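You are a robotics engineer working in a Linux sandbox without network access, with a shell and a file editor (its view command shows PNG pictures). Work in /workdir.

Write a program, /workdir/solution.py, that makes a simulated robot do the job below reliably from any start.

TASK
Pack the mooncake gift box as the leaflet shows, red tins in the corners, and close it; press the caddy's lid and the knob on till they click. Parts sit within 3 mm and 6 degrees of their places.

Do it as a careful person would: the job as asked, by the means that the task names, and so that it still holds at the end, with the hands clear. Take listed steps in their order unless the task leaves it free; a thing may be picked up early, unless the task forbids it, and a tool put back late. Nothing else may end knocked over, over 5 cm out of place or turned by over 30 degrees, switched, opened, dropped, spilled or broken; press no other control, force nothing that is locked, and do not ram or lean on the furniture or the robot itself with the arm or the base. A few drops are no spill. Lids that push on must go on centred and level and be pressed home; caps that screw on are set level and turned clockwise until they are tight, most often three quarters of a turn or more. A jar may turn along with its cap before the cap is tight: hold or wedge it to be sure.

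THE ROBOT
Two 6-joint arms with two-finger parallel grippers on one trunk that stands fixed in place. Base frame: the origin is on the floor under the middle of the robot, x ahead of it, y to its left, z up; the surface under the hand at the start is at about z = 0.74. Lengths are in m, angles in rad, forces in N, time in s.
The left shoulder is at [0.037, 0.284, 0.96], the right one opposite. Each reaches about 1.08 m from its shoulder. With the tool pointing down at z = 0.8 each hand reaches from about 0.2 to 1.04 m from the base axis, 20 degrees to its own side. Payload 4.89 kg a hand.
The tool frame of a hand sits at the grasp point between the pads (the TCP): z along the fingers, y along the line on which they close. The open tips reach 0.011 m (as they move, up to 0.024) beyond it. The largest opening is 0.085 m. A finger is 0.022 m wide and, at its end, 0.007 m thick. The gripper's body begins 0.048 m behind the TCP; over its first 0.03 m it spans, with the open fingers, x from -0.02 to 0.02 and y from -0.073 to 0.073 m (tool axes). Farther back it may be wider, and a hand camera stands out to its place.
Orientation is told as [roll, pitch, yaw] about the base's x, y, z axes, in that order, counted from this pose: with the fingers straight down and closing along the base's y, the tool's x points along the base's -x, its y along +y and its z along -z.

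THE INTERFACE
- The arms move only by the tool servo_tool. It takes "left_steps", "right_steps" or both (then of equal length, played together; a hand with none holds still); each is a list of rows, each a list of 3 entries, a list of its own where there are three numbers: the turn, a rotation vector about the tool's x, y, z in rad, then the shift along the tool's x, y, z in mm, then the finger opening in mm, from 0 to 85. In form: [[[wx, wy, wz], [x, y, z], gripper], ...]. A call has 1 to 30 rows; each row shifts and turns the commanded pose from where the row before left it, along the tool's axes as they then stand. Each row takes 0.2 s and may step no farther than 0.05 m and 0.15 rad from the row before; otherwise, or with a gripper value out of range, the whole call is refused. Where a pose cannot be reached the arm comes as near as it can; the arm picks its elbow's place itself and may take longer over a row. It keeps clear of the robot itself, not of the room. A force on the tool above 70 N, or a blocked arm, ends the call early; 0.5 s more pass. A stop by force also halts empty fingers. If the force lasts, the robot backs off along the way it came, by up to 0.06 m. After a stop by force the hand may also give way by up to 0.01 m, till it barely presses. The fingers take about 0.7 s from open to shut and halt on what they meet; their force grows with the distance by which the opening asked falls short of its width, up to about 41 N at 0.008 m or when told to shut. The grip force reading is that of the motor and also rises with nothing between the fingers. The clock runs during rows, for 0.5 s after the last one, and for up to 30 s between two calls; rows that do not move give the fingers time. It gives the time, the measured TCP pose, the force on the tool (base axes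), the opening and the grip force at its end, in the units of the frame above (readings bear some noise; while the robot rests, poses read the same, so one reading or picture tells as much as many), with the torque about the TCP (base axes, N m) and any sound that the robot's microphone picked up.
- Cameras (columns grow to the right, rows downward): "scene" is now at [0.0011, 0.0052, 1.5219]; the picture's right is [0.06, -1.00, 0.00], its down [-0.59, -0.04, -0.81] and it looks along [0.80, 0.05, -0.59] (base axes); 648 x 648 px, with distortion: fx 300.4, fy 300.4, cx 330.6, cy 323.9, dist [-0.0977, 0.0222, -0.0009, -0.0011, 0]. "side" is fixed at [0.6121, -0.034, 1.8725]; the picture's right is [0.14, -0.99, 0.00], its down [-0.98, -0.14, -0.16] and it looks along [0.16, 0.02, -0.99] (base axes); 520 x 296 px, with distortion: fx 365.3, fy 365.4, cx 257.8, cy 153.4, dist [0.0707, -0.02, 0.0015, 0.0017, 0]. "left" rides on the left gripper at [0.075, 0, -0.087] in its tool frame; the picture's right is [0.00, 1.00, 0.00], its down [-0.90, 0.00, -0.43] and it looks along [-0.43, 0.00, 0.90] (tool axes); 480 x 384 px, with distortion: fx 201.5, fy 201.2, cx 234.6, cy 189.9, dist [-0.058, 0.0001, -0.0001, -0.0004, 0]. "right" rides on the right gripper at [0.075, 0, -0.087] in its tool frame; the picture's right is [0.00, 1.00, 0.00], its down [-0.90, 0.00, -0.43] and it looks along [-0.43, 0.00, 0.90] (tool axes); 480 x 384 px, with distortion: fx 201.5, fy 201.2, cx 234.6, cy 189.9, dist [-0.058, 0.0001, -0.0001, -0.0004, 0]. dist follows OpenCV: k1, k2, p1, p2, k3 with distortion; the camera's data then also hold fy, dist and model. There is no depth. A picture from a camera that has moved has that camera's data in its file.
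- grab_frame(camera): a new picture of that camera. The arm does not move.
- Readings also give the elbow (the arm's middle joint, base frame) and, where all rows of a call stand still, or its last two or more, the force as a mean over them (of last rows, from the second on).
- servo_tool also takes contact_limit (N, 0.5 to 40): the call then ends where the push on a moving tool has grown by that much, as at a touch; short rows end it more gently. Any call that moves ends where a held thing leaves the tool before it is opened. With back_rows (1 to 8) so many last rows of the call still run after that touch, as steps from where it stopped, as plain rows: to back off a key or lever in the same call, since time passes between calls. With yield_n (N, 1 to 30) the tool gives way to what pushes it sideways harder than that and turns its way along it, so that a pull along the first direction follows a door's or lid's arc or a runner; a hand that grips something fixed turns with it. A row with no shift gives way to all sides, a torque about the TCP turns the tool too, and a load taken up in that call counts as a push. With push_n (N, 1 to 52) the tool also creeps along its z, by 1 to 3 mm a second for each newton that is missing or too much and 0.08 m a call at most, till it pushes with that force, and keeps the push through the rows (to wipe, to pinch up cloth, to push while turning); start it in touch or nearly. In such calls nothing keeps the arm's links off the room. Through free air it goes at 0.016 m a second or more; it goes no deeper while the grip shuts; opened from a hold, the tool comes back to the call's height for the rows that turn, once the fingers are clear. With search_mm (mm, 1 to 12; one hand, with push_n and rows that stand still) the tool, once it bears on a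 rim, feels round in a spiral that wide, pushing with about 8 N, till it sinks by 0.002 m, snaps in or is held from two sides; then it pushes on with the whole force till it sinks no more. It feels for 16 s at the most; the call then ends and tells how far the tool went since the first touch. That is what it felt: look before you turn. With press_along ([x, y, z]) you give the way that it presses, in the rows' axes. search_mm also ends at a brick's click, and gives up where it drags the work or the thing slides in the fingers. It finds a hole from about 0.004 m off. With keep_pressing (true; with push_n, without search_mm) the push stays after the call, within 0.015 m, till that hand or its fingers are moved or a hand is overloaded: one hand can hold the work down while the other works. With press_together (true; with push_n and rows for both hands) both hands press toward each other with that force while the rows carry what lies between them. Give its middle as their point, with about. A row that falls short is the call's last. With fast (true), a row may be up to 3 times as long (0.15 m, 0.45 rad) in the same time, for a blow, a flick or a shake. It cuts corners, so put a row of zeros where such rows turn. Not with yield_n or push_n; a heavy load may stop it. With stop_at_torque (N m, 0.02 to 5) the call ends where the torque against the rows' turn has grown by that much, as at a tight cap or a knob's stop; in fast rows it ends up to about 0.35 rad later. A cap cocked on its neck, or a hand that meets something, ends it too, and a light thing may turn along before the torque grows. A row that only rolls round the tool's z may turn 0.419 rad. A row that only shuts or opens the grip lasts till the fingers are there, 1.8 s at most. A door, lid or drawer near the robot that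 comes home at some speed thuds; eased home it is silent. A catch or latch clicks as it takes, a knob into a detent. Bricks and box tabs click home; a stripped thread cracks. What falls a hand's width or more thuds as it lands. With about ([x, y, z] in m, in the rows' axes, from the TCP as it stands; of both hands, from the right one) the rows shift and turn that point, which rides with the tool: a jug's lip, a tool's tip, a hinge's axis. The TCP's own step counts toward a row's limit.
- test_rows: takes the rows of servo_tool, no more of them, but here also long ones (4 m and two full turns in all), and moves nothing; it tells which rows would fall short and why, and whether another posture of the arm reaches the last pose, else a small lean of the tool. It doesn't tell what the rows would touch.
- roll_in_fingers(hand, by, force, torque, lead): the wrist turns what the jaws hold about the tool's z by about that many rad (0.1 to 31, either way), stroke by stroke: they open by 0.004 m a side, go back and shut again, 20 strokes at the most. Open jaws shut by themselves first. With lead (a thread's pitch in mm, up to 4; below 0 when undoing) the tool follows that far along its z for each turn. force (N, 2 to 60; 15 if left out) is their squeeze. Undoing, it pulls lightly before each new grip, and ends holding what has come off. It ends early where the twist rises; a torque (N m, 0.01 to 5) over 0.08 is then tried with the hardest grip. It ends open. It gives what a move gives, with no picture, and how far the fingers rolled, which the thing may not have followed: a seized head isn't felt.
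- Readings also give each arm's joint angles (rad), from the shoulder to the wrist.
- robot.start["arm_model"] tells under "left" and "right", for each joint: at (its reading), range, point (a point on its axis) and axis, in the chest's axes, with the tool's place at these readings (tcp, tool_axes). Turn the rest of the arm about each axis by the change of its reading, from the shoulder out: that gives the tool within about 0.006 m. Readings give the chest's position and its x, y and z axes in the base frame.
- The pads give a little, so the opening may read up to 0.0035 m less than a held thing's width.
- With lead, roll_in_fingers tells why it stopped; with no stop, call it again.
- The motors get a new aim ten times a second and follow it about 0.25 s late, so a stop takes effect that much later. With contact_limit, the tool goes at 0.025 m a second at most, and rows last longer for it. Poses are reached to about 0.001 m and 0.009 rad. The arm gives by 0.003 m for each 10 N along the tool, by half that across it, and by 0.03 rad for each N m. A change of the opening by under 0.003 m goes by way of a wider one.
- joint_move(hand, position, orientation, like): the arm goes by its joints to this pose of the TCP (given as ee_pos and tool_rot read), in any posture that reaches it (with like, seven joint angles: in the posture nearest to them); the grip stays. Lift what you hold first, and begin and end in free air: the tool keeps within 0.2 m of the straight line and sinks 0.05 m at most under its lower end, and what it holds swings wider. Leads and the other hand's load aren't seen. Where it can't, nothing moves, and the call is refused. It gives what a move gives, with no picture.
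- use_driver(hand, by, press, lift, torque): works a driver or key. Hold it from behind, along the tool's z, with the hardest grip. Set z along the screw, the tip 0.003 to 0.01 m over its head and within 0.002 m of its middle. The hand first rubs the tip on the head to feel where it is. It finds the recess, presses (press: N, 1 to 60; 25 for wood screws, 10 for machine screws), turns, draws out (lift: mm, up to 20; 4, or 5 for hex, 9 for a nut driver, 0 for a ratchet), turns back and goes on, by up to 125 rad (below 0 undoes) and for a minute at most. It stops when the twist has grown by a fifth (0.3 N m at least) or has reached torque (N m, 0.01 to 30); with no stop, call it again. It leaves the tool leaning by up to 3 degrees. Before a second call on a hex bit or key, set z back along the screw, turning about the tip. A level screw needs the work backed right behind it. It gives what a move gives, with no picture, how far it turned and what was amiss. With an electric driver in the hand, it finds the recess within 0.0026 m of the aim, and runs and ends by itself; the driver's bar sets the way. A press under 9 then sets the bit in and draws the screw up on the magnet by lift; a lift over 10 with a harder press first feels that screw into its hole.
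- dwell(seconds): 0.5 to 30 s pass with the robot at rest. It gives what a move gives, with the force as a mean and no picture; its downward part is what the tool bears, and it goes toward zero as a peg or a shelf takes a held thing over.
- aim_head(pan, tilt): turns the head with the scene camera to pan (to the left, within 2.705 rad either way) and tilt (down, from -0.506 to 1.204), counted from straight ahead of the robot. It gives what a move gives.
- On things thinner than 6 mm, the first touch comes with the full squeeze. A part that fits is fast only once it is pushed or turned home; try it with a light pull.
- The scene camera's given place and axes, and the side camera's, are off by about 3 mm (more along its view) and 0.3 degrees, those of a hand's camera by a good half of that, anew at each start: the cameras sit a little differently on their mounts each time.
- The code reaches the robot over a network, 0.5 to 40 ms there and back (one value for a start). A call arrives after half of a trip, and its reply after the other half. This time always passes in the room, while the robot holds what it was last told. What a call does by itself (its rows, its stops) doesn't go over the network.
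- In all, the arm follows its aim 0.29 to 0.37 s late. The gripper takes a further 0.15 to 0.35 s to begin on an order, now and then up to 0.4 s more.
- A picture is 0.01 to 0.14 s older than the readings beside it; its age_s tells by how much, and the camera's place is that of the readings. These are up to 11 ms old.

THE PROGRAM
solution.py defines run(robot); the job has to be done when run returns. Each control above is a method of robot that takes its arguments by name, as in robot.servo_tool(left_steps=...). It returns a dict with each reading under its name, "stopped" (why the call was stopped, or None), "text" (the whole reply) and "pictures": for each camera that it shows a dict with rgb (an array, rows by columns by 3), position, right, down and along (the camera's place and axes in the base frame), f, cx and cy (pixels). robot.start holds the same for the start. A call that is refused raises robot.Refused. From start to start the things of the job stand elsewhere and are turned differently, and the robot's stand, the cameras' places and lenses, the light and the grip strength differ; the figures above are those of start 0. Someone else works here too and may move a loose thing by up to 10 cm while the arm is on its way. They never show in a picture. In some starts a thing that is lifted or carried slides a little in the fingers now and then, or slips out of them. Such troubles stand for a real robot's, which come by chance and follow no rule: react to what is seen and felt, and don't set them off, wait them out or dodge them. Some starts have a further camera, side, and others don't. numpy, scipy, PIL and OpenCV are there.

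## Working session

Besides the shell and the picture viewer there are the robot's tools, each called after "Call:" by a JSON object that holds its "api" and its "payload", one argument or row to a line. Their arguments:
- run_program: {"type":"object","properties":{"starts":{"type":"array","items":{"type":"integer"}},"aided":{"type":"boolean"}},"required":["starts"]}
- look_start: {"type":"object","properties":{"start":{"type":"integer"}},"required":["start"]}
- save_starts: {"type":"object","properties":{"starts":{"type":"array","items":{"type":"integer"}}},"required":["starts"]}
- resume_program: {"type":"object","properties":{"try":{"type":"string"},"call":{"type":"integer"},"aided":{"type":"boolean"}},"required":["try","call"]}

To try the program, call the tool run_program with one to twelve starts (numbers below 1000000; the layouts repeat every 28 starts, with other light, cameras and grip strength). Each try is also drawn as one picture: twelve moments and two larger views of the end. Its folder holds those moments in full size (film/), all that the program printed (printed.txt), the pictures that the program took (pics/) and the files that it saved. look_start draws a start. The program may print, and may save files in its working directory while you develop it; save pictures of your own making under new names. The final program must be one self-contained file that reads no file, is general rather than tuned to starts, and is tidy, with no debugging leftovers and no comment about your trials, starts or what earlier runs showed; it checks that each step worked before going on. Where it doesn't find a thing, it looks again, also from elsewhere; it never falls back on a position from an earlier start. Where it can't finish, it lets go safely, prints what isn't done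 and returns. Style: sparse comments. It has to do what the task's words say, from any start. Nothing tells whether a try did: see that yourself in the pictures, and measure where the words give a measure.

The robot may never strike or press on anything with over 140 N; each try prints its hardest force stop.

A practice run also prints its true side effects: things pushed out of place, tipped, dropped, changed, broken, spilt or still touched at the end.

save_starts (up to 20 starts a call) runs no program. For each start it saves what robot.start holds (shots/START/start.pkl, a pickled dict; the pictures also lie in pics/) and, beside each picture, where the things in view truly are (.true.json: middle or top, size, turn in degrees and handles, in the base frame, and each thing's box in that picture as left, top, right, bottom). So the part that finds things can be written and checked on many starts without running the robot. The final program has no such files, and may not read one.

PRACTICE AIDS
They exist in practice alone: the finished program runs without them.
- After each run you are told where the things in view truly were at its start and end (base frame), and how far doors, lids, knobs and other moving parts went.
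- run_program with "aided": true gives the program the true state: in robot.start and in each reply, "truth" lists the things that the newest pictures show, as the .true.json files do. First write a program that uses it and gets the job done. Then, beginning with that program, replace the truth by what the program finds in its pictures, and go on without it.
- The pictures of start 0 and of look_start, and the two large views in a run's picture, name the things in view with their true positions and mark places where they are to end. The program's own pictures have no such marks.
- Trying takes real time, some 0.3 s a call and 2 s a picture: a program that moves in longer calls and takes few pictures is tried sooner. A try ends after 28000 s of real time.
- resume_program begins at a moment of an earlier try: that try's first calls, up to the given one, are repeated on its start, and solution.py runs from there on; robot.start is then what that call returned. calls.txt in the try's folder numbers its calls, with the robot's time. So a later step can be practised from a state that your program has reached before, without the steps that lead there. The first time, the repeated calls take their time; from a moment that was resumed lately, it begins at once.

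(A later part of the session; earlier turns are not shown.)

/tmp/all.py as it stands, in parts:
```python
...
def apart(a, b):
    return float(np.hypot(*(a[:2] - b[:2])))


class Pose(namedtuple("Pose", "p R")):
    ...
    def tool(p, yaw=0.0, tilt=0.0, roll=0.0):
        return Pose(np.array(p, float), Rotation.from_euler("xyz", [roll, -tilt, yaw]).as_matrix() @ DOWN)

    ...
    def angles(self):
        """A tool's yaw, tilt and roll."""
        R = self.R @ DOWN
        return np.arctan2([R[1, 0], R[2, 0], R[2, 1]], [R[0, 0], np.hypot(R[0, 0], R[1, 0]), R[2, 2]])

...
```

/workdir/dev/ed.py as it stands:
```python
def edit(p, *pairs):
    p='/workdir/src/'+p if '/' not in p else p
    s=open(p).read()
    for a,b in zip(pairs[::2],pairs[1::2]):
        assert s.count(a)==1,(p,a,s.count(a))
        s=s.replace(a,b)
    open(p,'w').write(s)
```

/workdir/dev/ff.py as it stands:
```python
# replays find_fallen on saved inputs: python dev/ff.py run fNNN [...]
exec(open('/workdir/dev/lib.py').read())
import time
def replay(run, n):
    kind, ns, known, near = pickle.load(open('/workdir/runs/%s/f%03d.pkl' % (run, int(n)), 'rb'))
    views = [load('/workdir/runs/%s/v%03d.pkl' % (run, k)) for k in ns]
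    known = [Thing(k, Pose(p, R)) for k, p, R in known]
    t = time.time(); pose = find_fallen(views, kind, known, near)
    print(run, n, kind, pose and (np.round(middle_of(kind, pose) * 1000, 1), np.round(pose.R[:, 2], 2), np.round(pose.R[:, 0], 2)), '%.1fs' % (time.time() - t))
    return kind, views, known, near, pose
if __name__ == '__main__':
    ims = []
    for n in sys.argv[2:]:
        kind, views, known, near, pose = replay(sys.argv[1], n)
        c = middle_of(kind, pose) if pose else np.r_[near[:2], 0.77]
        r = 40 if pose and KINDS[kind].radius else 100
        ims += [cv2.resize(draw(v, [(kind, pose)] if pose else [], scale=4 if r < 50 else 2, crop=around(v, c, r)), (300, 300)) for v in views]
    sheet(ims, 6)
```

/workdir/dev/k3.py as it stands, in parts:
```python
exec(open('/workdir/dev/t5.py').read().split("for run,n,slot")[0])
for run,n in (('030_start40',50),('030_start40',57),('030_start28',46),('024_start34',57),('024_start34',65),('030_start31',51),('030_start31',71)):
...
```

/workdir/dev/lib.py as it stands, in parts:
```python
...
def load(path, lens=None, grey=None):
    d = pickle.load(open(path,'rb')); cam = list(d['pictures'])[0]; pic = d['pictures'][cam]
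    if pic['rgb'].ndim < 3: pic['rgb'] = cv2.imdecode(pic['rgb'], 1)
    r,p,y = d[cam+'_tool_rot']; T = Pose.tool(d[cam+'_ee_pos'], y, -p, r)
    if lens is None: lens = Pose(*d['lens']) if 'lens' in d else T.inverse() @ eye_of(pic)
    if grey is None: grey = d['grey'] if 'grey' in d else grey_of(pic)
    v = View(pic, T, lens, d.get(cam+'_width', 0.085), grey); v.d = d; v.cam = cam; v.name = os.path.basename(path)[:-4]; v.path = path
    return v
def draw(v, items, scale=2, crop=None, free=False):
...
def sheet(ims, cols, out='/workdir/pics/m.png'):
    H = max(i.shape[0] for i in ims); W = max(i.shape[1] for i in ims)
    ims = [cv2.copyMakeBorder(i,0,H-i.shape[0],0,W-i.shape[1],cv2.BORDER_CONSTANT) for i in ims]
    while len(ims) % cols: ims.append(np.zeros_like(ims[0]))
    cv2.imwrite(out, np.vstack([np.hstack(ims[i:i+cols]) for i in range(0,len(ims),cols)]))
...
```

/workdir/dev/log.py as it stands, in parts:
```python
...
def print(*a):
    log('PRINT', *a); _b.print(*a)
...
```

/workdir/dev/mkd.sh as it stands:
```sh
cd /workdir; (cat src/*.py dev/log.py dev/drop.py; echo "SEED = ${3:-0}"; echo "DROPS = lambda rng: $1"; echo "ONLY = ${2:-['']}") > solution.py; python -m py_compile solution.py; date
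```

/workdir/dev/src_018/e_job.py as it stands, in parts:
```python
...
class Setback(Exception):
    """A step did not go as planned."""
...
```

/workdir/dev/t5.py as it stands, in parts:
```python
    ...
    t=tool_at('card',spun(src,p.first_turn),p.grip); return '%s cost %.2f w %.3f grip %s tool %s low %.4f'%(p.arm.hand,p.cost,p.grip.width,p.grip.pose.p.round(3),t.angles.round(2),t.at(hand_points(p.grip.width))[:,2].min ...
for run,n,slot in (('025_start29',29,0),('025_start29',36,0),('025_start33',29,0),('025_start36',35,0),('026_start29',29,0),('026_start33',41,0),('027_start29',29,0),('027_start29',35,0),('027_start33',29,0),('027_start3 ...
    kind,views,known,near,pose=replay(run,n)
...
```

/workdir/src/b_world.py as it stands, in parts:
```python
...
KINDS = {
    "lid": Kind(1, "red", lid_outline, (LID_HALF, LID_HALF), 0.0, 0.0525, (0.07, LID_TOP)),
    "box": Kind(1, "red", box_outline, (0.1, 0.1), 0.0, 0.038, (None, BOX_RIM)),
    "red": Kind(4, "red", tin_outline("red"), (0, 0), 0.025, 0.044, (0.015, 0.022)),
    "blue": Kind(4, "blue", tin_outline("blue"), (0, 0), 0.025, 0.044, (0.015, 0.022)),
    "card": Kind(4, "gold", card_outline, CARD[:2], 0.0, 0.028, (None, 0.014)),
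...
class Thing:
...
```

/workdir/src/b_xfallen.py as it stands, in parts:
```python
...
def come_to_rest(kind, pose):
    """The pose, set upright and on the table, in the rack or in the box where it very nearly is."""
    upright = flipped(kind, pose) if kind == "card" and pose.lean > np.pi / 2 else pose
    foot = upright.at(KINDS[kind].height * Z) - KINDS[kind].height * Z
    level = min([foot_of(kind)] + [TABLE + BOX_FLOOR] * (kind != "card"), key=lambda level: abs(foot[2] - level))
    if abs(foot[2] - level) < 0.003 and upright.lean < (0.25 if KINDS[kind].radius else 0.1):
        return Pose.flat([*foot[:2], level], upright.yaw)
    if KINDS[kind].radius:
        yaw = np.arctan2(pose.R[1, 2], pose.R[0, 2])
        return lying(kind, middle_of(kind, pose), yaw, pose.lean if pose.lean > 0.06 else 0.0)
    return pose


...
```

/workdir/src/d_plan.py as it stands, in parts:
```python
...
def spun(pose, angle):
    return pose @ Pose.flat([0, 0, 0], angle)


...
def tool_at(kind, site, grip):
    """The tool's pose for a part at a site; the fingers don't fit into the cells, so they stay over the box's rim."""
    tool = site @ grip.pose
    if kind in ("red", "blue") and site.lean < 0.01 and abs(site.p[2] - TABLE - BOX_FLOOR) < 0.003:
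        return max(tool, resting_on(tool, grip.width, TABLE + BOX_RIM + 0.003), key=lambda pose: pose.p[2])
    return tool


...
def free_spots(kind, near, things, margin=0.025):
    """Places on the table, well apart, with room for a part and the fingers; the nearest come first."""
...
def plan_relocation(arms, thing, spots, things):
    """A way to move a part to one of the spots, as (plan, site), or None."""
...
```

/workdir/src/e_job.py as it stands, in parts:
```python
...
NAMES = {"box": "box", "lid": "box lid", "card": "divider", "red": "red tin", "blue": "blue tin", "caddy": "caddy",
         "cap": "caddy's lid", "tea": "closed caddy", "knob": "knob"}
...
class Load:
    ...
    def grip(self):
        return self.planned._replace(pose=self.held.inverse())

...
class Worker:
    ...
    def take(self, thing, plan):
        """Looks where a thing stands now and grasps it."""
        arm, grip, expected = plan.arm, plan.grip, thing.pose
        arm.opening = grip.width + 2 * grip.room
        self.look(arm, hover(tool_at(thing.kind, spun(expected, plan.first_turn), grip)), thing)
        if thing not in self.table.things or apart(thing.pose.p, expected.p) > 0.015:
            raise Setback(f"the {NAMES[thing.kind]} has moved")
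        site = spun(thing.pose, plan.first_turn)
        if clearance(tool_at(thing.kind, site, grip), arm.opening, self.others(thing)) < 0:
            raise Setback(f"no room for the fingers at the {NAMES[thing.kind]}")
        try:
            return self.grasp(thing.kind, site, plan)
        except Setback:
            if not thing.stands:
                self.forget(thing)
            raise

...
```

```bash
cd /workdir; python dev/sum.py 033 | grep -v -E "close_box|packed and closed| see v.* d \[" | cut -c1-170; ls runs/033_start113/ | grep -v pkl; grep -B12 -A8 "missed" runs/033_start113/log.txt | cut -c1-200
```

```text
== 033_start112
 #7 pack ['red tin 1'] | red left tilt 0.0 
 #17 press_on ['knob', 'lid'] | knob left tilt 0.0 
    694.9 inhand v080 knob d [-0.0, -0.0, -0.1] rot [0.0, -0.0, -0.0] sup 0.79 seen 0.55 w 21.8
   final [0.3, 0.4, 0.8, 1.0, 1.6, 0.5, 0.4, 0.6, 0.7]
== 033_start113
 #8 pack ['red tin 2'] | red right tilt 0.2 
    368.2 PRINT Setback: the fingers missed the red tin.
 #9 pack ['red tin 2'] | red right tilt 0.2 
    374.9 GONE v045 red [959.2, -115.4]
    374.9 NEW v045 red [958.4, -188.5] 0.0
    374.9 PRINT Setback: the red tin has moved.
   final [0.7, 0.3, 0.2, 0.7, 0.4, 1.5, 0.9, 0.5, 0.3]
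== 033_start114
 #5 insert_divider ['divider 3'] | card right tilt 0.5 
    233.8 inhand v032 card d [-4.6, 0.1, -0.0] rot [0.0, 0.0, -3.3] sup 1.00 seen 0.40 w 2.4
   final [0.8, 1.3, 0.9, 0.7, 0.7, 0.5, 1.5, 0.6, 0.3]
== 033_start115
 #7 pack ['red tin 1'] | red left tilt 0.3 
    334.9 DO centre red [-2.4, -0.3, 0.0]
 #11 pack ['blue tin 1'] | blue left tilt 0.1 
    492.0 PRINT Setback: the fingers missed the blue tin.
 #12 pack ['blue tin 1'] | blue left tilt 0.1 
    501.3 GONE v058 blue [675.7, 51.7]
    501.3 PRINT Setback: the blue tin has moved.
    526.9 survey to v066
 #14 pack ['blue tin 2'] | blue left tilt 0.5 
    593.9 inhand v072 blue d [-0.3, -0.2, 0.1] rot [0.0, 49.8, 0.1] sup 0.93 seen 0.75 w 49.8
    598.0 inhand v073 blue d [0.7, -0.0, 0.4] rot [-0.0, -35.3, -0.1] sup 0.91 seen 0.73 w 49.8
 #15 pack ['blue tin 3'] | blue right tilt 0.4 
    654.2 DO centre blue [-2.4, 0.6, 0.0]
   final [0.4, 0.5, 0.9, 1.6, 0.4, 0.4, 0.3, 0.6, 0.4]
== 033_start116
 #5 insert_divider ['divider 3']
    201.5 DO shift_box
 #6 insert_divider ['divider 4'] | card right tilt 0.0 
    280.1 inhand v038 card d [-2.2, -0.0, -0.0] rot [0.0, -0.0, -0.2] sup 1.00 seen 0.39 w 2.4
 #17 press_on ['knob', 'lid'] | knob left tilt 0.0 
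   final [0.8, 0.6, 0.9, 0.6, 1.4, 0.2, 0.5, 0.7, 1.1]
== 033_start117
 #5 insert_divider ['divider 3'] | card left tilt 0.0 
    223.1 inhand v033 card d [-0.0, 0.2, -0.0] rot [-0.0, 0.0, 2.8] sup 0.76 seen 0.39 w 2.2
 #12 pack ['blue tin 2'] | blue right tilt 0.5 
    499.3 inhand v060 blue d [-0.1, 0.2, -0.1] rot [0.2, 50.3, -0.2] sup 0.93 seen 0.75 w 49.4
   final [0.8, 0.6, 1.2, 0.5, 0.4, 0.6, 1.0, 0.5, 0.4]
== 033_start118
 #9 pack ['red tin 3'] | red right tilt 0.2 
   final [0.9, 1.3, 1.2, 1.3, 1.7, 1.3, 0.9, 0.2, 0.6]
== 033_start119
 #5 insert_divider ['divider 3'] | card right tilt 0.0 
    257.5 DID tamp -0.7
   final [1.1, 1.7, 0.2, 0.5, 1.1, 0.9, 0.8, 0.4, 0.5]
== 033_start120
 #5 insert_divider ['divider 3'] | card right tilt 0.5 
    230.6 inhand v032 card d [-3.8, 0.2, 0.0] rot [0.0, 0.0, -0.3] sup 0.90 seen 0.43 w 2.5
 #7 pack ['red tin 1'] | red right tilt 0.6 
    344.0 DO centre red [-1.1, -1.9, 0.0]
 #9 pack ['red tin 3'] | red right tilt 0.2 
    436.8 PRINT Setback: the fingers missed the red tin.
 #10 pack ['red tin 3'] | red right tilt 0.2 
    440.1 GONE v049 red [938.5, -241.7]
    440.1 NEW v049 red [917.0, -163.8] 0.0
 #18 press_on ['knob', 'lid'] | knob left tilt 0.0 
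   final [0.0, 0.9, 0.6, 0.5, 0.9, 1.3, 0.4, 0.5, 0.6]
== 033_start121
 #7 pack ['red tin 1'] | red right tilt 0.2 
    305.3 PRINT Setback: the fingers missed the red tin.
 #8 pack ['red tin 1'] | red right tilt 0.3 
    313.9 GONE v041 red [929.6, -26.6]
    313.9 NEW v041 red [910.3, 68.5] 0.0
    313.9 PRINT Setback: the red tin has moved.
 #14 pack ['blue tin 2'] | blue right tilt 0.5 
    523.7 inhand v064 blue d [-0.2, 0.0, -0.6] rot [-0.0, 41.0, 0.0] sup 0.89 seen 0.75 w 49.8
 #17 press_on ['cap', 'caddy'] | cap left tilt 0.0 
 #19 press_on ['knob', 'lid'] | knob left tilt 0.0 
    687.3 inhand v083 knob d [0.0, -0.0, 0.0] rot [0.0, -0.0, -0.0] sup 0.75 seen 0.55 w 22.1
   final [0.8, 1.1, 0.7, 0.7, 1.0, 1.1, 0.1, 0.1, 0.2]
== 033_start96
 #8 pack ['red tin 2'] | red right tilt 0.4 
    367.5 inhand v045 red d [-0.7, 0.0, -5.6] rot [-0.0, 17.9, -0.1] sup 0.89 seen 0.77 w 48.8
 #9 pack ['red tin 3'] | red right tilt 0.2 
    419.2 DO centre red [-2.1, -1.2, 0.0]
 #12 pack ['blue tin 2'] | blue right tilt 0.5 
    564.1 inhand v061 blue d [0.3, 0.1, -0.6] rot [0.0, 49.9, -0.1] sup 0.85 seen 0.77 w 49.4
   final [1.4, 1.5, 0.6, 0.9, 0.8, 1.1, 1.5, 1.1, 0.4]
== 033_start97
 #5 insert_divider ['divider 3'] | card left tilt 0.0 
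    232.2 inhand v033 card d [-0.1, 0.2, 0.0] rot [0.0, -0.0, 3.3] sup 0.76 seen 0.39 w 2.4
 #12 pack ['blue tin 2'] | blue left tilt 0.3 
    552.2 DO centre blue [-1.8, 1.1, 0.0]
   final [1.4, 0.4, 0.9, 0.8, 0.8, 0.3, 0.4, 0.5, 1.2]
calls.txt
film
film.png
log.txt
pics
printed.txt
solution.py
 329.2    see v041 box [825.9, 50.5] d [0.3, -0.2] dyaw 2.9 
 338.9    feel 5 asked -37.1 went [-0.8, 1.1, -37.3] False F [-0.4, -0.2, 0.0] T [0.0, 0.0, 0.0]
 338.9    lower left -0.7 off [-0.8, 0.8] rot [2.6, -0.4, -2.9]
 344.5    grip 56.6 -> 56.6 0.0
 347.6    see v042 box [825.7, 50.7] d [-0.2, 0.1] dyaw -0.0 
 347.6    check v042 red [-0.6, 0.5]
 347.6 STEP pack ['red tin 2']
 347.6  pick red right tilt 0.2 cost 0.27 grip [-2.0, 0.0, 42.8] 49.6
 357.6    see v043 red [959.2, -115.4] d [0.0, 0.8] dyaw 0.0 
 362.8    feel 4 asked -73.5 went [0.2, -0.2, -72.3] False F [0.0, 0.5, -0.1] T [0.01, 0.0, -0.01]
 365.5    grip 41.6 -> 41.0 0.0
 366.7    grip 63.6 -> 63.2 0.0
 368.2 PRINT Setback: the fingers missed the red tin.
 368.2 STEP pack ['red tin 2']
 368.2  pick red right tilt 0.2 cost 0.34 grip [-2.0, 0.0, 42.8] 49.6
 374.9    see v045 red [959.2, -115.4] d [0.0, 0.0] dyaw 0.0 LOST
 374.9    GONE v045 red [959.2, -115.4]
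 374.9    NEW v045 red [958.4, -188.5] 0.0
 374.9 PRINT Setback: the red tin has moved.
 374.9 STEP pack ['red tin 2']
 374.9  pick red right tilt 0.1 cost 0.21 grip [-1.0, 0.0, 42.0] 49.6
```

```bash
cd /workdir; sh dev/mkd.sh "{'red tin %d' % rng.integers(1,5): [rng.uniform(0.3,0.99)], 'blue tin %d' % rng.integers(1,5): [rng.uniform(0.6,0.99)], 'closed caddy': [rng.uniform(0.5,0.99)]}" "['']" 5
```

```text
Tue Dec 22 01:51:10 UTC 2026
```

Call:
{"api": "run_program", "payload": {
  "starts": [140,141,142,144,145,146,147,149,150]
}}

```text
start 140: the program ran to its end; ended at 1255 s after 621 calls; force stops 0; side effects: none; picture: runs/034_start140/film.png
truly, at the start (base frame, m): 
truly, at the end (base frame, m): mooncake box base middle [0.874, 0.134, 0.758], turned 93.0 degrees; slotted card divider middle [0.872, 0.162, 0.761], turned 4.0 degrees; slotted card divider middle [0.876, 0.105, 0.761], turned 3.0 degrees; slotted card divider middle [0.903, 0.135, 0.761], turned -86.0 degrees; slotted card divider middle [0.845, 0.132, 0.761], turned -86.0 degrees; lotus mooncake tin middle [0.927, 0.194, 0.769], turned -89.0 degrees; lotus mooncake tin middle [0.82, 0.074, 0.769], turned -167.0 degrees; lotus mooncake tin middle [0.814, 0.188, 0.769], turned 125.0 degrees; lotus mooncake tin middle [0.934, 0.08, 0.769], turned -163.0 degrees; bean mooncake tin middle [0.932, 0.136, 0.769], turned -104.0 degrees; bean mooncake tin middle [0.817, 0.13, 0.769], turned -126.0 degrees; bean mooncake tin middle [0.872, 0.191, 0.769], turned 84.0 degrees; bean mooncake tin middle [0.877, 0.077, 0.769], turned -88.0 degrees; tea caddy middle [0.874, 0.133, 0.767], turned -165.0 degrees; mooncake box lid middle [0.874, 0.134, 0.775], turned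 4.0 degrees; tea caddy lid middle [0.874, 0.133, 0.785], turned 94.0 degrees
Setback: the red tin slipped out of the fingers.
Setback: the red tin slipped out of the fingers.
Setback: the blue tin slipped out of the fingers.
Setback: the closed caddy slipped out of the fingers.
The box is packed and closed.

start 141: the program ran to its end; ended at 1450 s after 704 calls; force stops 0; side effects: none; picture: runs/034_start141/film.png
truly, at the start (base frame, m): 
truly, at the end (base frame, m): mooncake box base middle [0.828, 0.058, 0.758], turned -89.0 degrees; slotted card divider middle [0.827, 0.086, 0.761], turned 1.0 degrees; slotted card divider middle [0.828, 0.029, 0.761], turned -179.0 degrees; slotted card divider middle [0.857, 0.058, 0.761], turned -89.0 degrees; slotted card divider middle [0.798, 0.057, 0.761], turned -89.0 degrees; lotus mooncake tin middle [0.883, 0.116, 0.769], turned -77.0 degrees; lotus mooncake tin middle [0.771, -0.001, 0.769], turned -56.0 degrees; lotus mooncake tin middle [0.77, 0.114, 0.769], turned 26.0 degrees; lotus mooncake tin middle [0.885, 0.001, 0.769], turned -33.0 degrees; bean mooncake tin middle [0.884, 0.058, 0.769], turned 133.0 degrees; bean mooncake tin middle [0.826, 0.115, 0.769], turned 111.0 degrees; bean mooncake tin middle [0.77, 0.056, 0.769], turned -74.0 degrees; bean mooncake tin middle [0.829, 0.001, 0.769], turned -62.0 degrees; tea caddy middle [0.828, 0.058, 0.767], turned 53.0 degrees; mooncake box lid middle [0.827, 0.058, 0.775], turned -89.0 degrees; tea caddy lid middle [0.828, 0.058, 0.785], turned 24.0 degrees
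Setback: the red tin slipped out of the fingers.
Setback: the fingers missed the red tin.
Setback: the fingers missed the red tin.
Setback: the red tin slipped out of the fingers.
Setback: the blue tin slipped out of the fingers.
Setback: the blue tin can't be brought to its place in this grip.
Setback: the closed caddy slipped out of the fingers.
The box is packed and closed.

start 142: the program ran to its end; ended at 1075 s after 545 calls; force stops 0; side effects: none; picture: runs/034_start142/film.png
truly, at the start (base frame, m): 
truly, at the end (base frame, m): mooncake box base middle [0.882, 0.092, 0.758], turned -21.0 degrees; slotted card divider middle [0.892, 0.119, 0.761], turned -21.0 degrees; slotted card divider middle [0.872, 0.065, 0.761], turned -21.0 degrees; slotted card divider middle [0.909, 0.082, 0.761], turned -110.0 degrees; slotted card divider middle [0.855, 0.102, 0.761], turned -111.0 degrees; lotus mooncake tin middle [0.956, 0.125, 0.769], turned 66.0 degrees; lotus mooncake tin middle [0.848, 0.165, 0.769], turned 109.0 degrees; lotus mooncake tin middle [0.915, 0.018, 0.769], turned 69.0 degrees; lotus mooncake tin middle [0.808, 0.058, 0.769], turned -132.0 degrees; bean mooncake tin middle [0.936, 0.072, 0.769], turned -133.0 degrees; bean mooncake tin middle [0.828, 0.112, 0.769], turned -60.0 degrees; bean mooncake tin middle [0.862, 0.039, 0.769], turned -18.0 degrees; bean mooncake tin middle [0.902, 0.144, 0.769], turned -84.0 degrees; tea caddy middle [0.881, 0.093, 0.767], turned -110.0 degrees; mooncake box lid middle [0.882, 0.094, 0.775], turned -21.0 degrees; tea caddy lid middle [0.881, 0.093, 0.785], turned -149.0 degrees
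Setback: the fingers missed the red tin.
Setback: the red tin has moved.
Setback: the red tin slipped out of the fingers.
Setback: the blue tin slipped out of the fingers.
Setback: the fingers missed the blue tin.
Setback: the closed caddy slipped out of the fingers.
Setback: the closed caddy slipped out of the fingers.
The box is packed and closed.

start 144: the program ran to its end; ended at 1140 s after 618 calls; force stops 0; side effects: none; picture: runs/034_start144/film.png
truly, at the start (base frame, m): 
truly, at the end (base frame, m): mooncake box base middle [0.895, -0.058, 0.758], turned -17.0 degrees; slotted card divider middle [0.904, -0.03, 0.761], turned 163.0 degrees; slotted card divider middle [0.887, -0.086, 0.761], turned 163.0 degrees; slotted card divider middle [0.922, -0.066, 0.761], turned -107.0 degrees; slotted card divider middle [0.868, -0.049, 0.761], turned -107.0 degrees; lotus mooncake tin middle [0.965, -0.02, 0.769], turned -78.0 degrees; lotus mooncake tin middle [0.856, 0.013, 0.769], turned -179.0 degrees; lotus mooncake tin middle [0.933, -0.13, 0.769], turned 28.0 degrees; lotus mooncake tin middle [0.823, -0.096, 0.769], turned 110.0 degrees; bean mooncake tin middle [0.911, -0.004, 0.769], turned -158.0 degrees; bean mooncake tin middle [0.839, -0.04, 0.769], turned 115.0 degrees; bean mooncake tin middle [0.949, -0.074, 0.769], turned -92.0 degrees; bean mooncake tin middle [0.878, -0.112, 0.769], turned 95.0 degrees; tea caddy middle [0.894, -0.059, 0.767], turned 170.0 degrees; mooncake box lid middle [0.894, -0.057, 0.775], turned -107.0 degrees; tea caddy lid middle [0.894, -0.059, 0.785], turned 126.0 degrees
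Setback: the red tin has moved.
Setback: the red tin slipped out of the fingers.
Setback: the blue tin slipped out of the fingers.
Setback: the closed caddy slipped out of the fingers.
The box is packed and closed.

start 145: the program ran to its end; ended at 679 s after 329 calls; force stops 0; side effects: none; picture: runs/034_start145/film.png
truly, at the start (base frame, m): 
truly, at the end (base frame, m): mooncake box base middle [0.87, 0.149, 0.758], turned 7.0 degrees; slotted card divider middle [0.867, 0.177, 0.761], turned 7.0 degrees; slotted card divider middle [0.873, 0.12, 0.761], turned 7.0 degrees; slotted card divider middle [0.899, 0.152, 0.761], turned -83.0 degrees; slotted card divider middle [0.841, 0.145, 0.761], turned -83.0 degrees; lotus mooncake tin middle [0.779, -0.197, 0.766], turned 64.0 degrees; lotus mooncake tin middle [0.919, 0.211, 0.769], turned 127.0 degrees; lotus mooncake tin middle [1.023, -0.351, 0.762], turned 140.0 degrees; lotus mooncake tin middle [0.832, -0.353, 0.762], turned 94.0 degrees; bean mooncake tin middle [0.833, -0.037, 0.762], turned 28.0 degrees; bean mooncake tin middle [0.957, -0.125, 0.762], turned 104.0 degrees; bean mooncake tin middle [1.022, -0.222, 0.762], turned 2.0 degrees; bean mooncake tin middle [0.887, -0.24, 0.762], turned -71.0 degrees; tea caddy middle [0.704, 0.043, 0.76], turned 17.0 degrees; mooncake box lid middle [0.85, 0.392, 0.771], turned -5.0 degrees; tea caddy lid middle [0.671, 0.404, 0.746], turned -81.0 degrees
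Setback: the red tin slipped out of the fingers.
Setback: the red tin has moved.
Setback: the red tin has moved.
Setback: the red tin has moved.
Setback: the red tin has moved.
Setback: the red tin has moved.
Setback: the red tin has moved.
Not done: red tin 2, red tin 3, red tin 4, blue tin 1, blue tin 2, blue tin 3, blue tin 4, caddy's lid, closed caddy, knob, last check, box lid.

start 146: the program ran to its end; ended at 1030 s after 535 calls; force stops 0; side effects: none; picture: runs/034_start146/film.png
truly, at the start (base frame, m): 
truly, at the end (base frame, m): mooncake box base middle [0.851, 0.109, 0.758], turned -87.0 degrees; slotted card divider middle [0.849, 0.138, 0.761], turned 3.0 degrees; slotted card divider middle [0.852, 0.08, 0.761], turned 3.0 degrees; slotted card divider middle [0.88, 0.111, 0.761], turned -87.0 degrees; slotted card divider middle [0.822, 0.108, 0.761], turned -87.0 degrees; lotus mooncake tin middle [0.798, 0.049, 0.769], turned 157.0 degrees; lotus mooncake tin middle [0.79, 0.162, 0.769], turned -48.0 degrees; lotus mooncake tin middle [0.904, 0.169, 0.769], turned 59.0 degrees; lotus mooncake tin middle [0.911, 0.055, 0.769], turned -86.0 degrees; bean mooncake tin middle [0.854, 0.051, 0.769], turned 26.0 degrees; bean mooncake tin middle [0.794, 0.106, 0.769], turned -41.0 degrees; bean mooncake tin middle [0.908, 0.112, 0.769], turned 70.0 degrees; bean mooncake tin middle [0.848, 0.166, 0.769], turned -111.0 degrees; tea caddy middle [0.85, 0.11, 0.767], turned -92.0 degrees; mooncake box lid middle [0.85, 0.11, 0.775], turned 93.0 degrees; tea caddy lid middle [0.85, 0.11, 0.785], turned -10.0 degrees
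Setback: the red tin slipped out of the fingers.
Setback: the blue tin slipped out of the fingers.
Setback: the closed caddy slipped out of the fingers.
The box is packed and closed.

start 147: the program ran to its end; ended at 1026 s after 536 calls; force stops 0; side effects: none; picture: runs/034_start147/film.png
truly, at the start (base frame, m): 
truly, at the end (base frame, m): mooncake box base middle [0.827, -0.051, 0.758], turned -90.0 degrees; slotted card divider middle [0.828, -0.022, 0.761], turned 180.0 degrees; slotted card divider middle [0.827, -0.08, 0.761], turned 180.0 degrees; slotted card divider middle [0.857, -0.051, 0.761], turned -91.0 degrees; slotted card divider middle [0.799, -0.051, 0.761], turned -90.0 degrees; lotus mooncake tin middle [0.77, -0.107, 0.769], turned 129.0 degrees; lotus mooncake tin middle [0.884, -0.108, 0.769], turned 60.0 degrees; lotus mooncake tin middle [0.885, 0.007, 0.769], turned -52.0 degrees; lotus mooncake tin middle [0.77, 0.006, 0.769], turned 2.0 degrees; bean mooncake tin middle [0.827, -0.108, 0.769], turned 23.0 degrees; bean mooncake tin middle [0.77, -0.051, 0.769], turned -75.0 degrees; bean mooncake tin middle [0.827, 0.006, 0.769], turned 3.0 degrees; bean mooncake tin middle [0.884, -0.052, 0.769], turned 164.0 degrees; tea caddy middle [0.827, -0.051, 0.767], turned 76.0 degrees; mooncake box lid middle [0.829, -0.052, 0.775], turned -90.0 degrees; tea caddy lid middle [0.827, -0.051, 0.785], turned -39.0 degrees
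Setback: the red tin slipped out of the fingers.
Setback: the red tin slipped out of the fingers.
Setback: the fingers missed the red tin.
Setback: the blue tin slipped out of the fingers.
Setback: the closed caddy slipped out of the fingers.
The box is packed and closed.

start 149: the program ran to its end; ended at 1163 s after 586 calls; force stops 0; side effects: none; picture: runs/034_start149/film.png
truly, at the start (base frame, m): 
truly, at the end (base frame, m): mooncake box base middle [0.758, 0.043, 0.758], turned 97.0 degrees; slotted card divider middle [0.755, 0.072, 0.761], turned 7.0 degrees; slotted card divider middle [0.762, 0.015, 0.761], turned -173.0 degrees; slotted card divider middle [0.787, 0.047, 0.761], turned -83.0 degrees; slotted card divider middle [0.729, 0.04, 0.761], turned -83.0 degrees; lotus mooncake tin middle [0.695, 0.092, 0.769], turned 39.0 degrees; lotus mooncake tin middle [0.821, -0.007, 0.769], turned 179.0 degrees; lotus mooncake tin middle [0.808, 0.106, 0.769], turned -11.0 degrees; lotus mooncake tin middle [0.709, -0.02, 0.769], turned 117.0 degrees; bean mooncake tin middle [0.765, -0.014, 0.769], turned 81.0 degrees; bean mooncake tin middle [0.815, 0.05, 0.769], turned 95.0 degrees; bean mooncake tin middle [0.752, 0.099, 0.769], turned -51.0 degrees; bean mooncake tin middle [0.702, 0.037, 0.769], turned -51.0 degrees; tea caddy middle [0.758, 0.044, 0.767], turned -119.0 degrees; mooncake box lid middle [0.759, 0.042, 0.775], turned -83.0 degrees; tea caddy lid middle [0.758, 0.044, 0.785], turned 61.0 degrees
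Setback: the red tin slipped out of the fingers.
Setback: the blue tin slipped out of the fingers.
Setback: the closed caddy slipped out of the fingers.
The box is packed and closed.

start 150: the program ran to its end; ended at 972 s after 512 calls; force stops 0; side effects: none; picture: runs/034_start150/film.png
truly, at the start (base frame, m): 
truly, at the end (base frame, m): mooncake box base middle [0.825, 0.018, 0.758], turned -89.0 degrees; slotted card divider middle [0.825, 0.047, 0.761], turned 1.0 degrees; slotted card divider middle [0.826, -0.011, 0.761], turned -179.0 degrees; slotted card divider middle [0.854, 0.019, 0.761], turned -89.0 degrees; slotted card divider middle [0.796, 0.017, 0.761], turned -89.0 degrees; lotus mooncake tin middle [0.766, 0.074, 0.769], turned 34.0 degrees; lotus mooncake tin middle [0.881, 0.077, 0.769], turned -147.0 degrees; lotus mooncake tin middle [0.769, -0.04, 0.769], turned -31.0 degrees; lotus mooncake tin middle [0.882, -0.038, 0.769], turned 4.0 degrees; bean mooncake tin middle [0.824, 0.075, 0.769], turned 112.0 degrees; bean mooncake tin middle [0.826, -0.038, 0.769], turned 138.0 degrees; bean mooncake tin middle [0.883, 0.018, 0.769], turned 52.0 degrees; bean mooncake tin middle [0.768, 0.016, 0.769], turned 121.0 degrees; tea caddy middle [0.825, 0.019, 0.767], turned -158.0 degrees; mooncake box lid middle [0.825, 0.018, 0.775], turned 1.0 degrees; tea caddy lid middle [0.825, 0.019, 0.785], turned -73.0 degrees
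Setback: the red tin slipped out of the fingers.
Setback: the blue tin slipped out of the fingers.
Setback: the closed caddy slipped out of the fingers.
The box is packed and closed.
```

```bash
cd /workdir; grep -A22 DROP runs/034_start145/log.txt | cut -c1-200; python dev/sum.py 034 | grep -E "^==|DROP|FALLEN|DO |DID|Setback|survey" | grep -v -E "slipped|centre|tamp" | cut -c1-150 | sed -e 's/near \[[^]]*\]//' | head -120
```

```text
 366.5   DROP red [794.9, -115.5, 814.2]
 368.6 PRINT Setback: the red tin slipped out of the fingers.
 397.2   FALLEN v050 red near [794.9, -115.5, 814.2] ('at', [779.2, -197.8, 765.5], 'axis', [-0.0, -0.17, 0.98])
 436.5   FALLEN v056 red near [779.2, -197.8, 765.5] ('at', [779.1, -197.4, 765.3], 'axis', [-0.0, -0.18, 0.98])
 436.5 STEP pack ['red tin 2']
 436.5  pick red left tilt 0.2 cost 0.29 grip [-2.0, 0.0, 42.8] 49.6
 465.8    see v058 red [779.0, -201.4] d [0.0, 0.0] dyaw 0.0 LOST
 465.8    GONE v058 red [779.0, -201.4]
 465.8 PRINT Setback: the red tin has moved.
 492.2 survey to v066 [('lid', 0.85, 0.39), ('box', 0.87, 0.15), ('red', 1.02, -0.35), ('red', 0.83, -0.35), ('blue', 0.89, -0.24), ('blue', 0.83, -0.04), ('blue', 0.96, -0.13), ('blue', 1.02, -0.22),
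 492.2 STEP pack ['red tin 2']
 492.2  pick red left tilt 0.2 cost 0.29 grip [-2.0, 0.0, 42.8] 49.6
 506.8    see v068 red [779.5, -201.2] d [0.0, 0.0] dyaw 0.0 LOST
 506.8    GONE v068 red [779.5, -201.2]
 506.8 PRINT Setback: the red tin has moved.
 533.6 survey to v076 [('lid', 0.85, 0.39), ('box', 0.87, 0.15), ('red', 1.02, -0.35), ('red', 0.83, -0.35), ('blue', 0.89, -0.24), ('blue', 0.83, -0.04), ('blue', 0.96, -0.13), ('blue', 1.02, -0.22),
 533.6 STEP pack ['red tin 2']
 533.6  pick red left tilt 0.2 cost 0.29 grip [-2.0, 0.0, 42.8] 49.6
 548.9    see v078 red [780.1, -201.9] d [0.0, 0.0] dyaw 0.0 LOST
 548.9    GONE v078 red [780.1, -201.9]
 548.9 PRINT Setback: the red tin has moved.
 575.7 survey to v086 [('lid', 0.85, 0.39), ('box', 0.87, 0.15), ('red', 1.02, -0.35), ('red', 0.83, -0.35), ('blue', 0.89, -0.24), ('blue', 0.83, -0.04), ('blue', 0.96, -0.13), ('blue', 1.02, -0.22),
 575.7 STEP pack ['red tin 2']
== 034_start140
    424.2 DROP red [893.4, 2.4, 812.9]
    454.6 FALLEN v058 red  ('at', [848.0, -55.8, 761.1], 'axis', [-0.0, -0.0, -1.0])
    495.4 FALLEN v064 red  ('at', [848.3, -55.6, 761.5], 'axis', [0.0, 0.0, -1.0])
    495.4 DO relocate
    556.9 DID put_down [760.0, -82.0, 765.0] lean 1.57
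    581.0 FALLEN v072 red  ('at', [759.9, -60.5, 764.1], 'axis', [-0.0, 1.0, 0.01])
    581.0 DO relocate
    648.0 FALLEN v079 red  ('at', [748.3, -48.6, 763.9], 'axis', [-0.1, 1.0, 0.01])
    648.0 DO relocate
    703.1 DID put_down [820.0, -40.0, 740.0] lean 0.00
    850.3 DROP blue [866.2, 131.0, 816.7]
    880.3 FALLEN v101 blue  ('at', [854.4, 51.4, 806.5], 'axis', [0.4, -0.25, 0.88])
    907.8 FALLEN v107 blue  ('at', [854.8, 51.5, 806.8], 'axis', [0.4, -0.25, 0.88])
    907.8 DO relocate
    956.2 DID put_down [840.0, -20.0, 740.0] lean 0.00
    1078.3 DROP tea [873.6, 133.9, 813.3]
    1100.6 FALLEN v128 tea  ('at', [814.0, 150.7, 812.9], 'axis', [0.01, 0.0, 1.0])
    1100.6 DO relocate
    1155.7 DID put_down [720.0, 160.0, 740.0] lean 0.00
== 034_start141
    382.9 DROP red [826.9, 49.2, 814.3]
    413.2 FALLEN v054 red  ('at', [856.6, -87.4, 764.6], 'axis', [0.01, -1.0, 0.01])
    454.1 FALLEN v060 red  ('at', [855.8, -87.1, 763.8], 'axis', [-0.01, -1.0, -0.01])
    454.1 DO relocate
    494.5 PRINT Setback: the fingers missed the red tin.
    516.6 FALLEN v067 red  ('at', [866.2, -83.8, 763.6], 'axis', [-0.19, -0.98, -0.0])
    516.6 DO relocate
    559.5 PRINT Setback: the fingers missed the red tin.
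    582.0 FALLEN v074 red  ('at', [860.9, -79.9, 763.3], 'axis', [-0.34, -0.94, 0.0])
    582.0 DO relocate
    657.5 FALLEN v082 red  ('at', [932.2, -89.5, 763.6], 'axis', [1.0, -0.03, -0.0])
    657.5 DO relocate
    711.7 DID put_down [920.0, -302.0, 765.0] lean 1.57
    735.8 FALLEN v090 red  ('at', [921.2, -280.7, 763.7], 'axis', [-0.01, 1.0, 0.02])
    735.8 DO relocate
    788.0 DID put_down [760.0, -380.0, 740.0] lean 0.00
    888.0 DROP blue [850.4, 27.6, 813.7]
    918.4 FALLEN v110 blue  ('at', [909.4, -59.8, 764.0], 'axis', [-0.0, -0.1, 1.0])
    950.8 FALLEN v116 blue  ('at', [908.4, -59.9, 763.9], 'axis', [0.01, -0.1, 1.0])
    974.4 PRINT Setback: the blue tin can't be brought to its place in this grip.
    974.4 DO put_back
    985.8 DID put_down [908.4, -57.8, 740.0] lean 0.00
    1189.0 DROP tea [826.9, 58.3, 812.9]
    1211.7 FALLEN v145 tea  ('at', [749.9, 63.3, 813.5], 'axis', [0.01, 0.0, 1.0])
    1244.4 FALLEN v151 tea  ('at', [750.3, 63.8, 813.1], 'axis', [-0.01, 0.0, 1.0])
    1244.4 DO relocate
    1303.5 DID put_down [660.0, 60.0, 740.0] lean 0.00
    1325.7 FALLEN v159 tea  ('at', [665.8, 54.9, 762.0], 'axis', [-0.0, -0.01, 1.0])
== 034_start142
    307.1 PRINT Setback: the fingers missed the red tin.
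    315.3 PRINT Setback: the red tin has moved.
    397.2 FALLEN v052 red  ('at', [946.0, -373.5, 761.6], 'axis', [-0.0, 0.01, 1.0])
    552.9 FALLEN v071 blue  ('at', [1043.8, -244.4, 761.6], 'axis', [-0.0, -0.0, 1.0])
    576.9 PRINT Setback: the fingers missed the blue tin.
    821.7 DROP tea [881.7, 93.9, 812.4]
    845.2 FALLEN v100 tea  ('at', [821.6, 138.9, 813.4], 'axis', [0.0, -0.0, 1.0])
    880.3 FALLEN v106 tea  ('at', [821.8, 138.5, 813.5], 'axis', [-0.01, 0.0, 1.0])
    880.3 DO relocate
    935.7 DID put_down [760.0, 200.0, 740.0] lean 0.00
    967.7 FALLEN v115 tea  ('at', [761.6, 208.7, 761.9], 'axis', [0.0, -0.0, 1.0])
== 034_start144
    202.3 DO shift_box
    300.6 DO level_divider
    346.0 PRINT Setback: the red tin has moved.
    376.3 survey to v051
    478.2 DROP red [907.0, -131.8, 812.6]
    500.6 FALLEN v067 red  ('at', [919.1, -211.3, 761.8], 'axis', [-0.0, 0.0, 1.0])
    542.4 FALLEN v073 red  ('at', [919.0, -211.0, 761.6], 'axis', [0.0, 0.0, 1.0])
    758.6 DROP blue [893.3, -174.2, 813.5]
    781.1 FALLEN v098 blue  ('at', [916.3, -248.8, 761.8], 'axis', [0.0, 0.0, 1.0])
    811.3 FALLEN v104 blue  ('at', [916.2, -248.5, 761.7], 'axis', [0.0, 0.0, 1.0])
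    947.5 DROP tea [892.3, -61.6, 812.3]
    969.8 FALLEN v123 tea  ('at', [842.9, -22.7, 813.3], 'axis', [-0.01, 0.0, 1.0])
    969.8 DO relocate
    1025.4 DID put_down [760.0, 20.0, 740.0] lean 0.00
== 034_start145
    366.5 DROP red [794.9, -115.5, 814.2]
    397.2 FALLEN v050 red  ('at', [779.2, -197.8, 765.5], 'axis', [-0.0, -0.17, 0.98])
    436.5 FALLEN v056 red  ('at', [779.1, -197.4, 765.3], 'axis', [-0.0, -0.18, 0.98])
    465.8 PRINT Setback: the red tin has moved.
    492.2 survey to v066
    506.8 PRINT Setback: the red tin has moved.
    533.6 survey to v076
    548.9 PRINT Setback: the red tin has moved.
    575.7 survey to v086
    591.1 PRINT Setback: the red tin has moved.
    617.5 survey to v096
    631.8 PRINT Setback: the red tin has moved.
    658.4 survey to v106
    673.5 PRINT Setback: the red tin has moved.
== 034_start146
    435.8 DROP red [800.4, 43.6, 814.4]
    466.0 FALLEN v058 red  ('at', [791.4, -19.7, 762.0], 'axis', [0.0, 0.0, 1.0])
    587.8 DROP blue [872.7, 75.7, 814.1]
    618.6 FALLEN v074 blue  ('at', [919.9, -7.6, 764.1], 'axis', [0.0, -0.09, 1.0])
    653.0 FALLEN v080 blue  ('at', [919.8, -7.2, 763.7], 'axis', [0.02, -0.09, 1.0])
    863.8 DROP tea [851.5, 109.1, 814.8]
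    886.7 FALLEN v104 tea  ('at', [733.0, 62.0, 764.2], 'axis', [-0.1, -0.01, 0.99])
    917.3 FALLEN v110 tea  ('at', [733.2, 61.9, 764.3], 'axis', [-0.08, -0.0, 1.0])
== 034_start147
    306.1 DROP red [869.8, -158.0, 815.5]
    328.5 FALLEN v046 red  ('at', [898.1, -209.0, 761.9], 'axis', [-0.0, 0.01, 1.0])
    387.2 FALLEN v053 red  ('at', [1073.2, -335.4, 762.0], 'axis', [0.0, 0.0, 1.0])
    412.8 PRINT Setback: the fingers missed the red tin.
    654.8 DROP blue [837.2, -125.9, 814.8]
    677.5 FALLEN v086 blue  ('at', [848.7, -183.9, 762.1], 'axis', [0.0, 0.0, 1.0])
    809.6 DROP tea [791.8, -56.3, 812.1]
    832.1 FALLEN v105 tea  ('at', [697.8, -67.2, 763.9], 'axis', [-1.0, -0.0, 0.03])
    861.8 FALLEN v111 tea  ('at', [698.5, -66.9, 764.2], 'axis', [-1.0, -0.01, 0.0])
    861.8 DO relocate
    913.6 DID put_down [660.0, -140.0, 740.0] lean 0.00
== 034_start149
    413.6 DROP red [851.3, -124.3, 815.5]
    436.4 FALLEN v058 red  ('at', [931.5, -216.4, 764.0], 'axis', [1.0, -0.01, 0.01])
    477.4 FALLEN v064 red  ('at', [931.3, -215.6, 764.1], 'axis', [1.0, -0.01, 0.0])
    477.4 DO relocate
    532.0 DID put_down [900.0, -162.0, 765.0] lean 1.57
    555.1 FALLEN v072 red  ('at', [902.6, -141.1, 764.2], 'axis', [0.0, 1.0, 0.01])
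    555.1 DO relocate
```

```bash
cd /workdir; python - <<'E'
exec(open('/workdir/dev/ed.py').read())
edit('b_xfallen.py','''and upright.lean < (0.25 if KINDS[kind].radius else 0.1):''','''and upright.lean * KINDS[kind].height < 0.003:''')
edit('e_job.py','''        if thing not in self.table.things or apart(thing.pose.p, expected.p) > 0.015:
            raise Setback(f"the {NAMES[thing.kind]} has moved")
''','''        if thing not in self.table.things or apart(thing.pose.p, expected.p) > 0.015:
            self.lost_at = expected.p
            raise Setback(f"the {NAMES[thing.kind]} has moved")
''')
E
cat > dev/k4.py <<'E'
exec(open('/workdir/dev/t5.py').read().split("for run,n,slot")[0])
for a in sys.argv[1:]:
    run,n=a.split(':')
    kind,views,known,near,pose=replay(run,n)
    if pose is None: continue
    th=Thing(kind,come_to_rest(kind,pose))
    if th.stands: print(' stands'); continue
    spots=free_spots(kind,th.pose.p,known+[th])[:6]
    t=time.time(); f=plan_relocation(arms,th,spots,known)
    if f:
        p=f[0]; t0=tool_at(kind,spun(th.pose,p.first_turn),p.grip); t1=spun(f[1],p.last_turn)@p.grip.pose
        print(' reloc',p.arm.hand,'%.2f'%p.cost,p.grip.pose.p,p.grip.width,t0.angles.round(2),t1.angles.round(2),f[1].p.round(3),'%.2f %.1fs'%(f[1].lean,time.time()-t))
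    else: print(' NO PLAN')
E
python dev/k4.py 034_start145:56 034_start141:116 034_start146:80 034_start146:110 034_start141:60 034_start141:67 034_start141:74; sed -n '/454.1 FALLEN\|454.1   FALLEN/,/582.0/p' runs/034_start141/log.txt | cut -c1-170
```

```text
034_start145 56 red (array([ 779.1, -197.4,  765.3]), array([-0.  , -0.18,  0.98]), array([-0.01, -0.98, -0.18])) 15.5s
 reloc right 0.08 [0.    0.    0.039] 0.0496 [1.54 0.18 0.  ] [0.26 0.   0.  ] [ 0.72 -0.24  0.74] 0.00 14.0s
034_start141 116 blue (array([908.4, -59.9, 763.9]), array([ 0.01, -0.1 ,  1.  ]), array([-1.  , -0.02,  0.01])) 7.2s
 reloc right 0.13 [-0.0044  0.      0.0384] 0.0496 [1.4  0.35 0.03] [0.26 0.26 0.  ] [ 0.86 -0.12  0.74] 0.00 11.5s
034_start146 80 blue (array([919.8,  -7.2, 763.7]), array([ 0.02, -0.09,  1.  ]), array([-1.  , -0.04,  0.01])) 6.1s
 reloc right 0.24 [-0.0085  0.      0.0367] 0.0496 [1.46 0.61 0.03] [0.26 0.52 0.  ] [ 0.9  -0.08  0.74] 0.00 12.0s
034_start146 110 tea (array([733.2,  61.9, 764.3]), array([-0.08, -0.  ,  1.  ]), array([-0.1 , -0.99, -0.01])) 5.9s
 reloc left 0.02 [0.     0.     0.0546] 0.0494 [-0.49  0.07  0.04] [-0.52  0.    0.  ] [0.66 0.08 0.74] 0.00 22.4s
034_start141 60 red (array([855.8, -87.1, 763.8]), array([-0.01, -1.  , -0.01]), array([-0.01,  0.01, -1.  ])) 12.2s
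 reloc right 0.42 [-0.012  0.     0.034] 0.0496 [-1.58 -0.8   0.  ] [0.26 0.79 0.  ] [ 0.94 -0.1   0.74] 0.00 9.2s
034_start141 67 red (array([866.2, -83.8, 763.6]), array([-0.19, -0.98, -0.  ]), array([-0.01,  0.  , -1.  ])) 12.9s
 reloc right 0.43 [-0.012  0.     0.034] 0.0496 [-1.76 -0.79  0.  ] [0.26 0.79 0.  ] [ 0.94 -0.1   0.74] 0.00 9.6s
034_start141 74 red (array([860.9, -79.9, 763.3]), array([-0.34, -0.94,  0.  ]), array([-0.01,  0.  , -1.  ])) 11.6s
 reloc right 0.44 [-0.012  0.     0.034] 0.0496 [-1.92 -0.78  0.  ] [0.26 0.79 0.  ] [ 0.94 -0.1   0.74] 0.00 11.2s
 454.1   FALLEN v060 red near [856.6, -87.4, 764.6] ('at', [855.8, -87.1, 763.8], 'axis', [-0.01, -1.0, -0.01])
 454.1   DO relocate
 454.1  pick red right tilt 0.8 cost 0.42 grip [-12.0, 0.0, 34.0] 49.6
 481.6    see v061 red [855.9, -65.1] d [0.0, 0.0] dyaw 0.0 
 487.7    feel 4 asked -103.3 went [0.8, -5.1, -104.1] False F [0.4, 0.1, 0.1] T [-0.01, -0.01, 0.02]
 492.1    grip 41.6 -> 41.9 0.1
 493.3    grip 61.6 -> 62.1 0.1
 494.5 PRINT Setback: the fingers missed the red tin.
 516.6   FALLEN v067 red near [855.9, -65.1, 764.1] ('at', [866.2, -83.8, 763.6], 'axis', [-0.19, -0.98, -0.0])
 516.6   DO relocate
 516.6  pick red right tilt 0.8 cost 0.55 grip [-12.0, 0.0, 34.0] 49.6
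 547.0    see v068 red [870.3, -62.2] d [0.0, 0.0] dyaw 0.0 
 553.2    feel 4 asked -105.4 went [14.7, -17.3, -105.2] False F [0.4, 0.2, -0.2] T [0.0, -0.01, -0.02]
 557.4    grip 41.6 -> 52.4 23.2
 558.6    grip 61.6 -> 61.7 0.1
 559.5 PRINT Setback: the fingers missed the red tin.
 582.0   FALLEN v074 red near [870.3, -62.2, 763.7] ('at', [860.9, -79.9, 763.3], 'axis', [-0.34, -0.94, 0.0])
```

```bash
cd /workdir; python - <<'E'
exec(open('/workdir/dev/lib.py').read())
ims=[]
for n,c in ((60,[.8558,-.0871,.7638]),(61,[.8558,-.0871,.7638]),(68,[.866,-.0838,.7638]),(75,[.861,-.08,.7638])):
    v=load('runs/034_start141/v%03d.pkl'%n); print(n,v.tool.p,v.tool.angles,v.d[v.cam+'_joint angles'] if v.cam+'_joint angles' in v.d else [k for k in v.d])
    ims.append(draw(v,[],scale=1))
sheet(ims,4)
d=pickle.load(open('shots/3/start.pkl','rb')); print([j['range'] for j in d['arm_model']['right']['joints']] if 'joints' in d['arm_model']['right'] else d['arm_model']['right'])
E
grep -n -E "^ *[0-9]+.* (4[789][0-9]|5[45][0-9])\.[0-9]" runs/034_start141/calls.txt | cut -c1-260 | head -30
```

```text
60 [ 0.8564 -0.0865  0.8999] [2.794 0.098 0.   ] [0.225, 1.101, 0.0, 0.478, 1.497, 1.517, -2.571]
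61 [ 0.853  -0.0932  0.8801] [ 1.052 -0.253 -0.003] [0.284, 1.307, 0.0, 0.106, 1.232, 1.747, -0.752]
68 [ 0.8473 -0.0759  0.8813] [ 1.391 -0.169  0.121] [0.283, 1.344, 0.0, 0.021, 1.18, 1.667, -1.089]
75 [ 0.8575 -0.0727  0.8933] [2.563 0.19  0.042] [0.225, 1.328, 0.0, 0.024, 1.19, 1.463, -2.349]
{'at': [0.0459, 0.1117, 0.0, 1.59052, 1.70222, 1.5708, 0.04643], 'range': [[-2.96706, 2.96706], [-1.65806, 1.95477], [0.0, 0.0], [0.03491, 2.86234], [-1.15192, 4.76475], [-2.96706, 2.96706], [-3.05433, 3.05433]], 'point': [[0.06, -0.42, 0.0], [0.0537, -0.2821, 0.0], [0.0537, -0.2821, 0.0], [0.107, -0.4108, 0.4224], [0.4952, -0.393, 0.371], [0.4894, -0.2661, 0.371], [0.5893, -0.2615, 0.271]], 'axis': [[0.0, 0.0, 1.0], [-0.0459, 0.9989, 0.0], [0.0, 0.0, 0.0], [-0.0459, 0.9989, 0.0], [0.0459, -0.9989, 0.0], [-0.9989, -0.0459, 0.0], [0.0, 0.0, -1.0]], 'slides': [False, False, False, False, False, False, False], 'tcp': [0.5893, -0.2615, 0.1289], 'tool_axes': [[-1.0, 0.0004, 0.0], [0.0004, 1.0, 0.0], [0.0, 0.0, -1.0]]}
228:228 480.8 s servo_tool
229:229 481.6 s servo_tool
230:230 481.7 s grab_frame
231:231 482.8 s servo_tool
232:232 487.7 s servo_tool
233:233 489.0 s servo_tool
234:234 489.9 s servo_tool
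235:235 490.8 s servo_tool
236:236 492.1 s servo_tool
237:237 493.3 s servo_tool
238:238 494.5 s servo_tool
239:239 495.8 s servo_tool
240:240 497.9 s servo_tool
241:241 497.9 s grab_frame
252:252 546.1 s servo_tool
253:253 547.0 s servo_tool
254:254 547.0 s grab_frame
255:255 548.1 s servo_tool
256:256 553.2 s servo_tool
257:257 554.3 s servo_tool
258:258 555.2 s servo_tool
259:259 556.1 s servo_tool
260:260 557.4 s servo_tool
261:261 558.6 s servo_tool
262:262 559.5 s servo_tool
```

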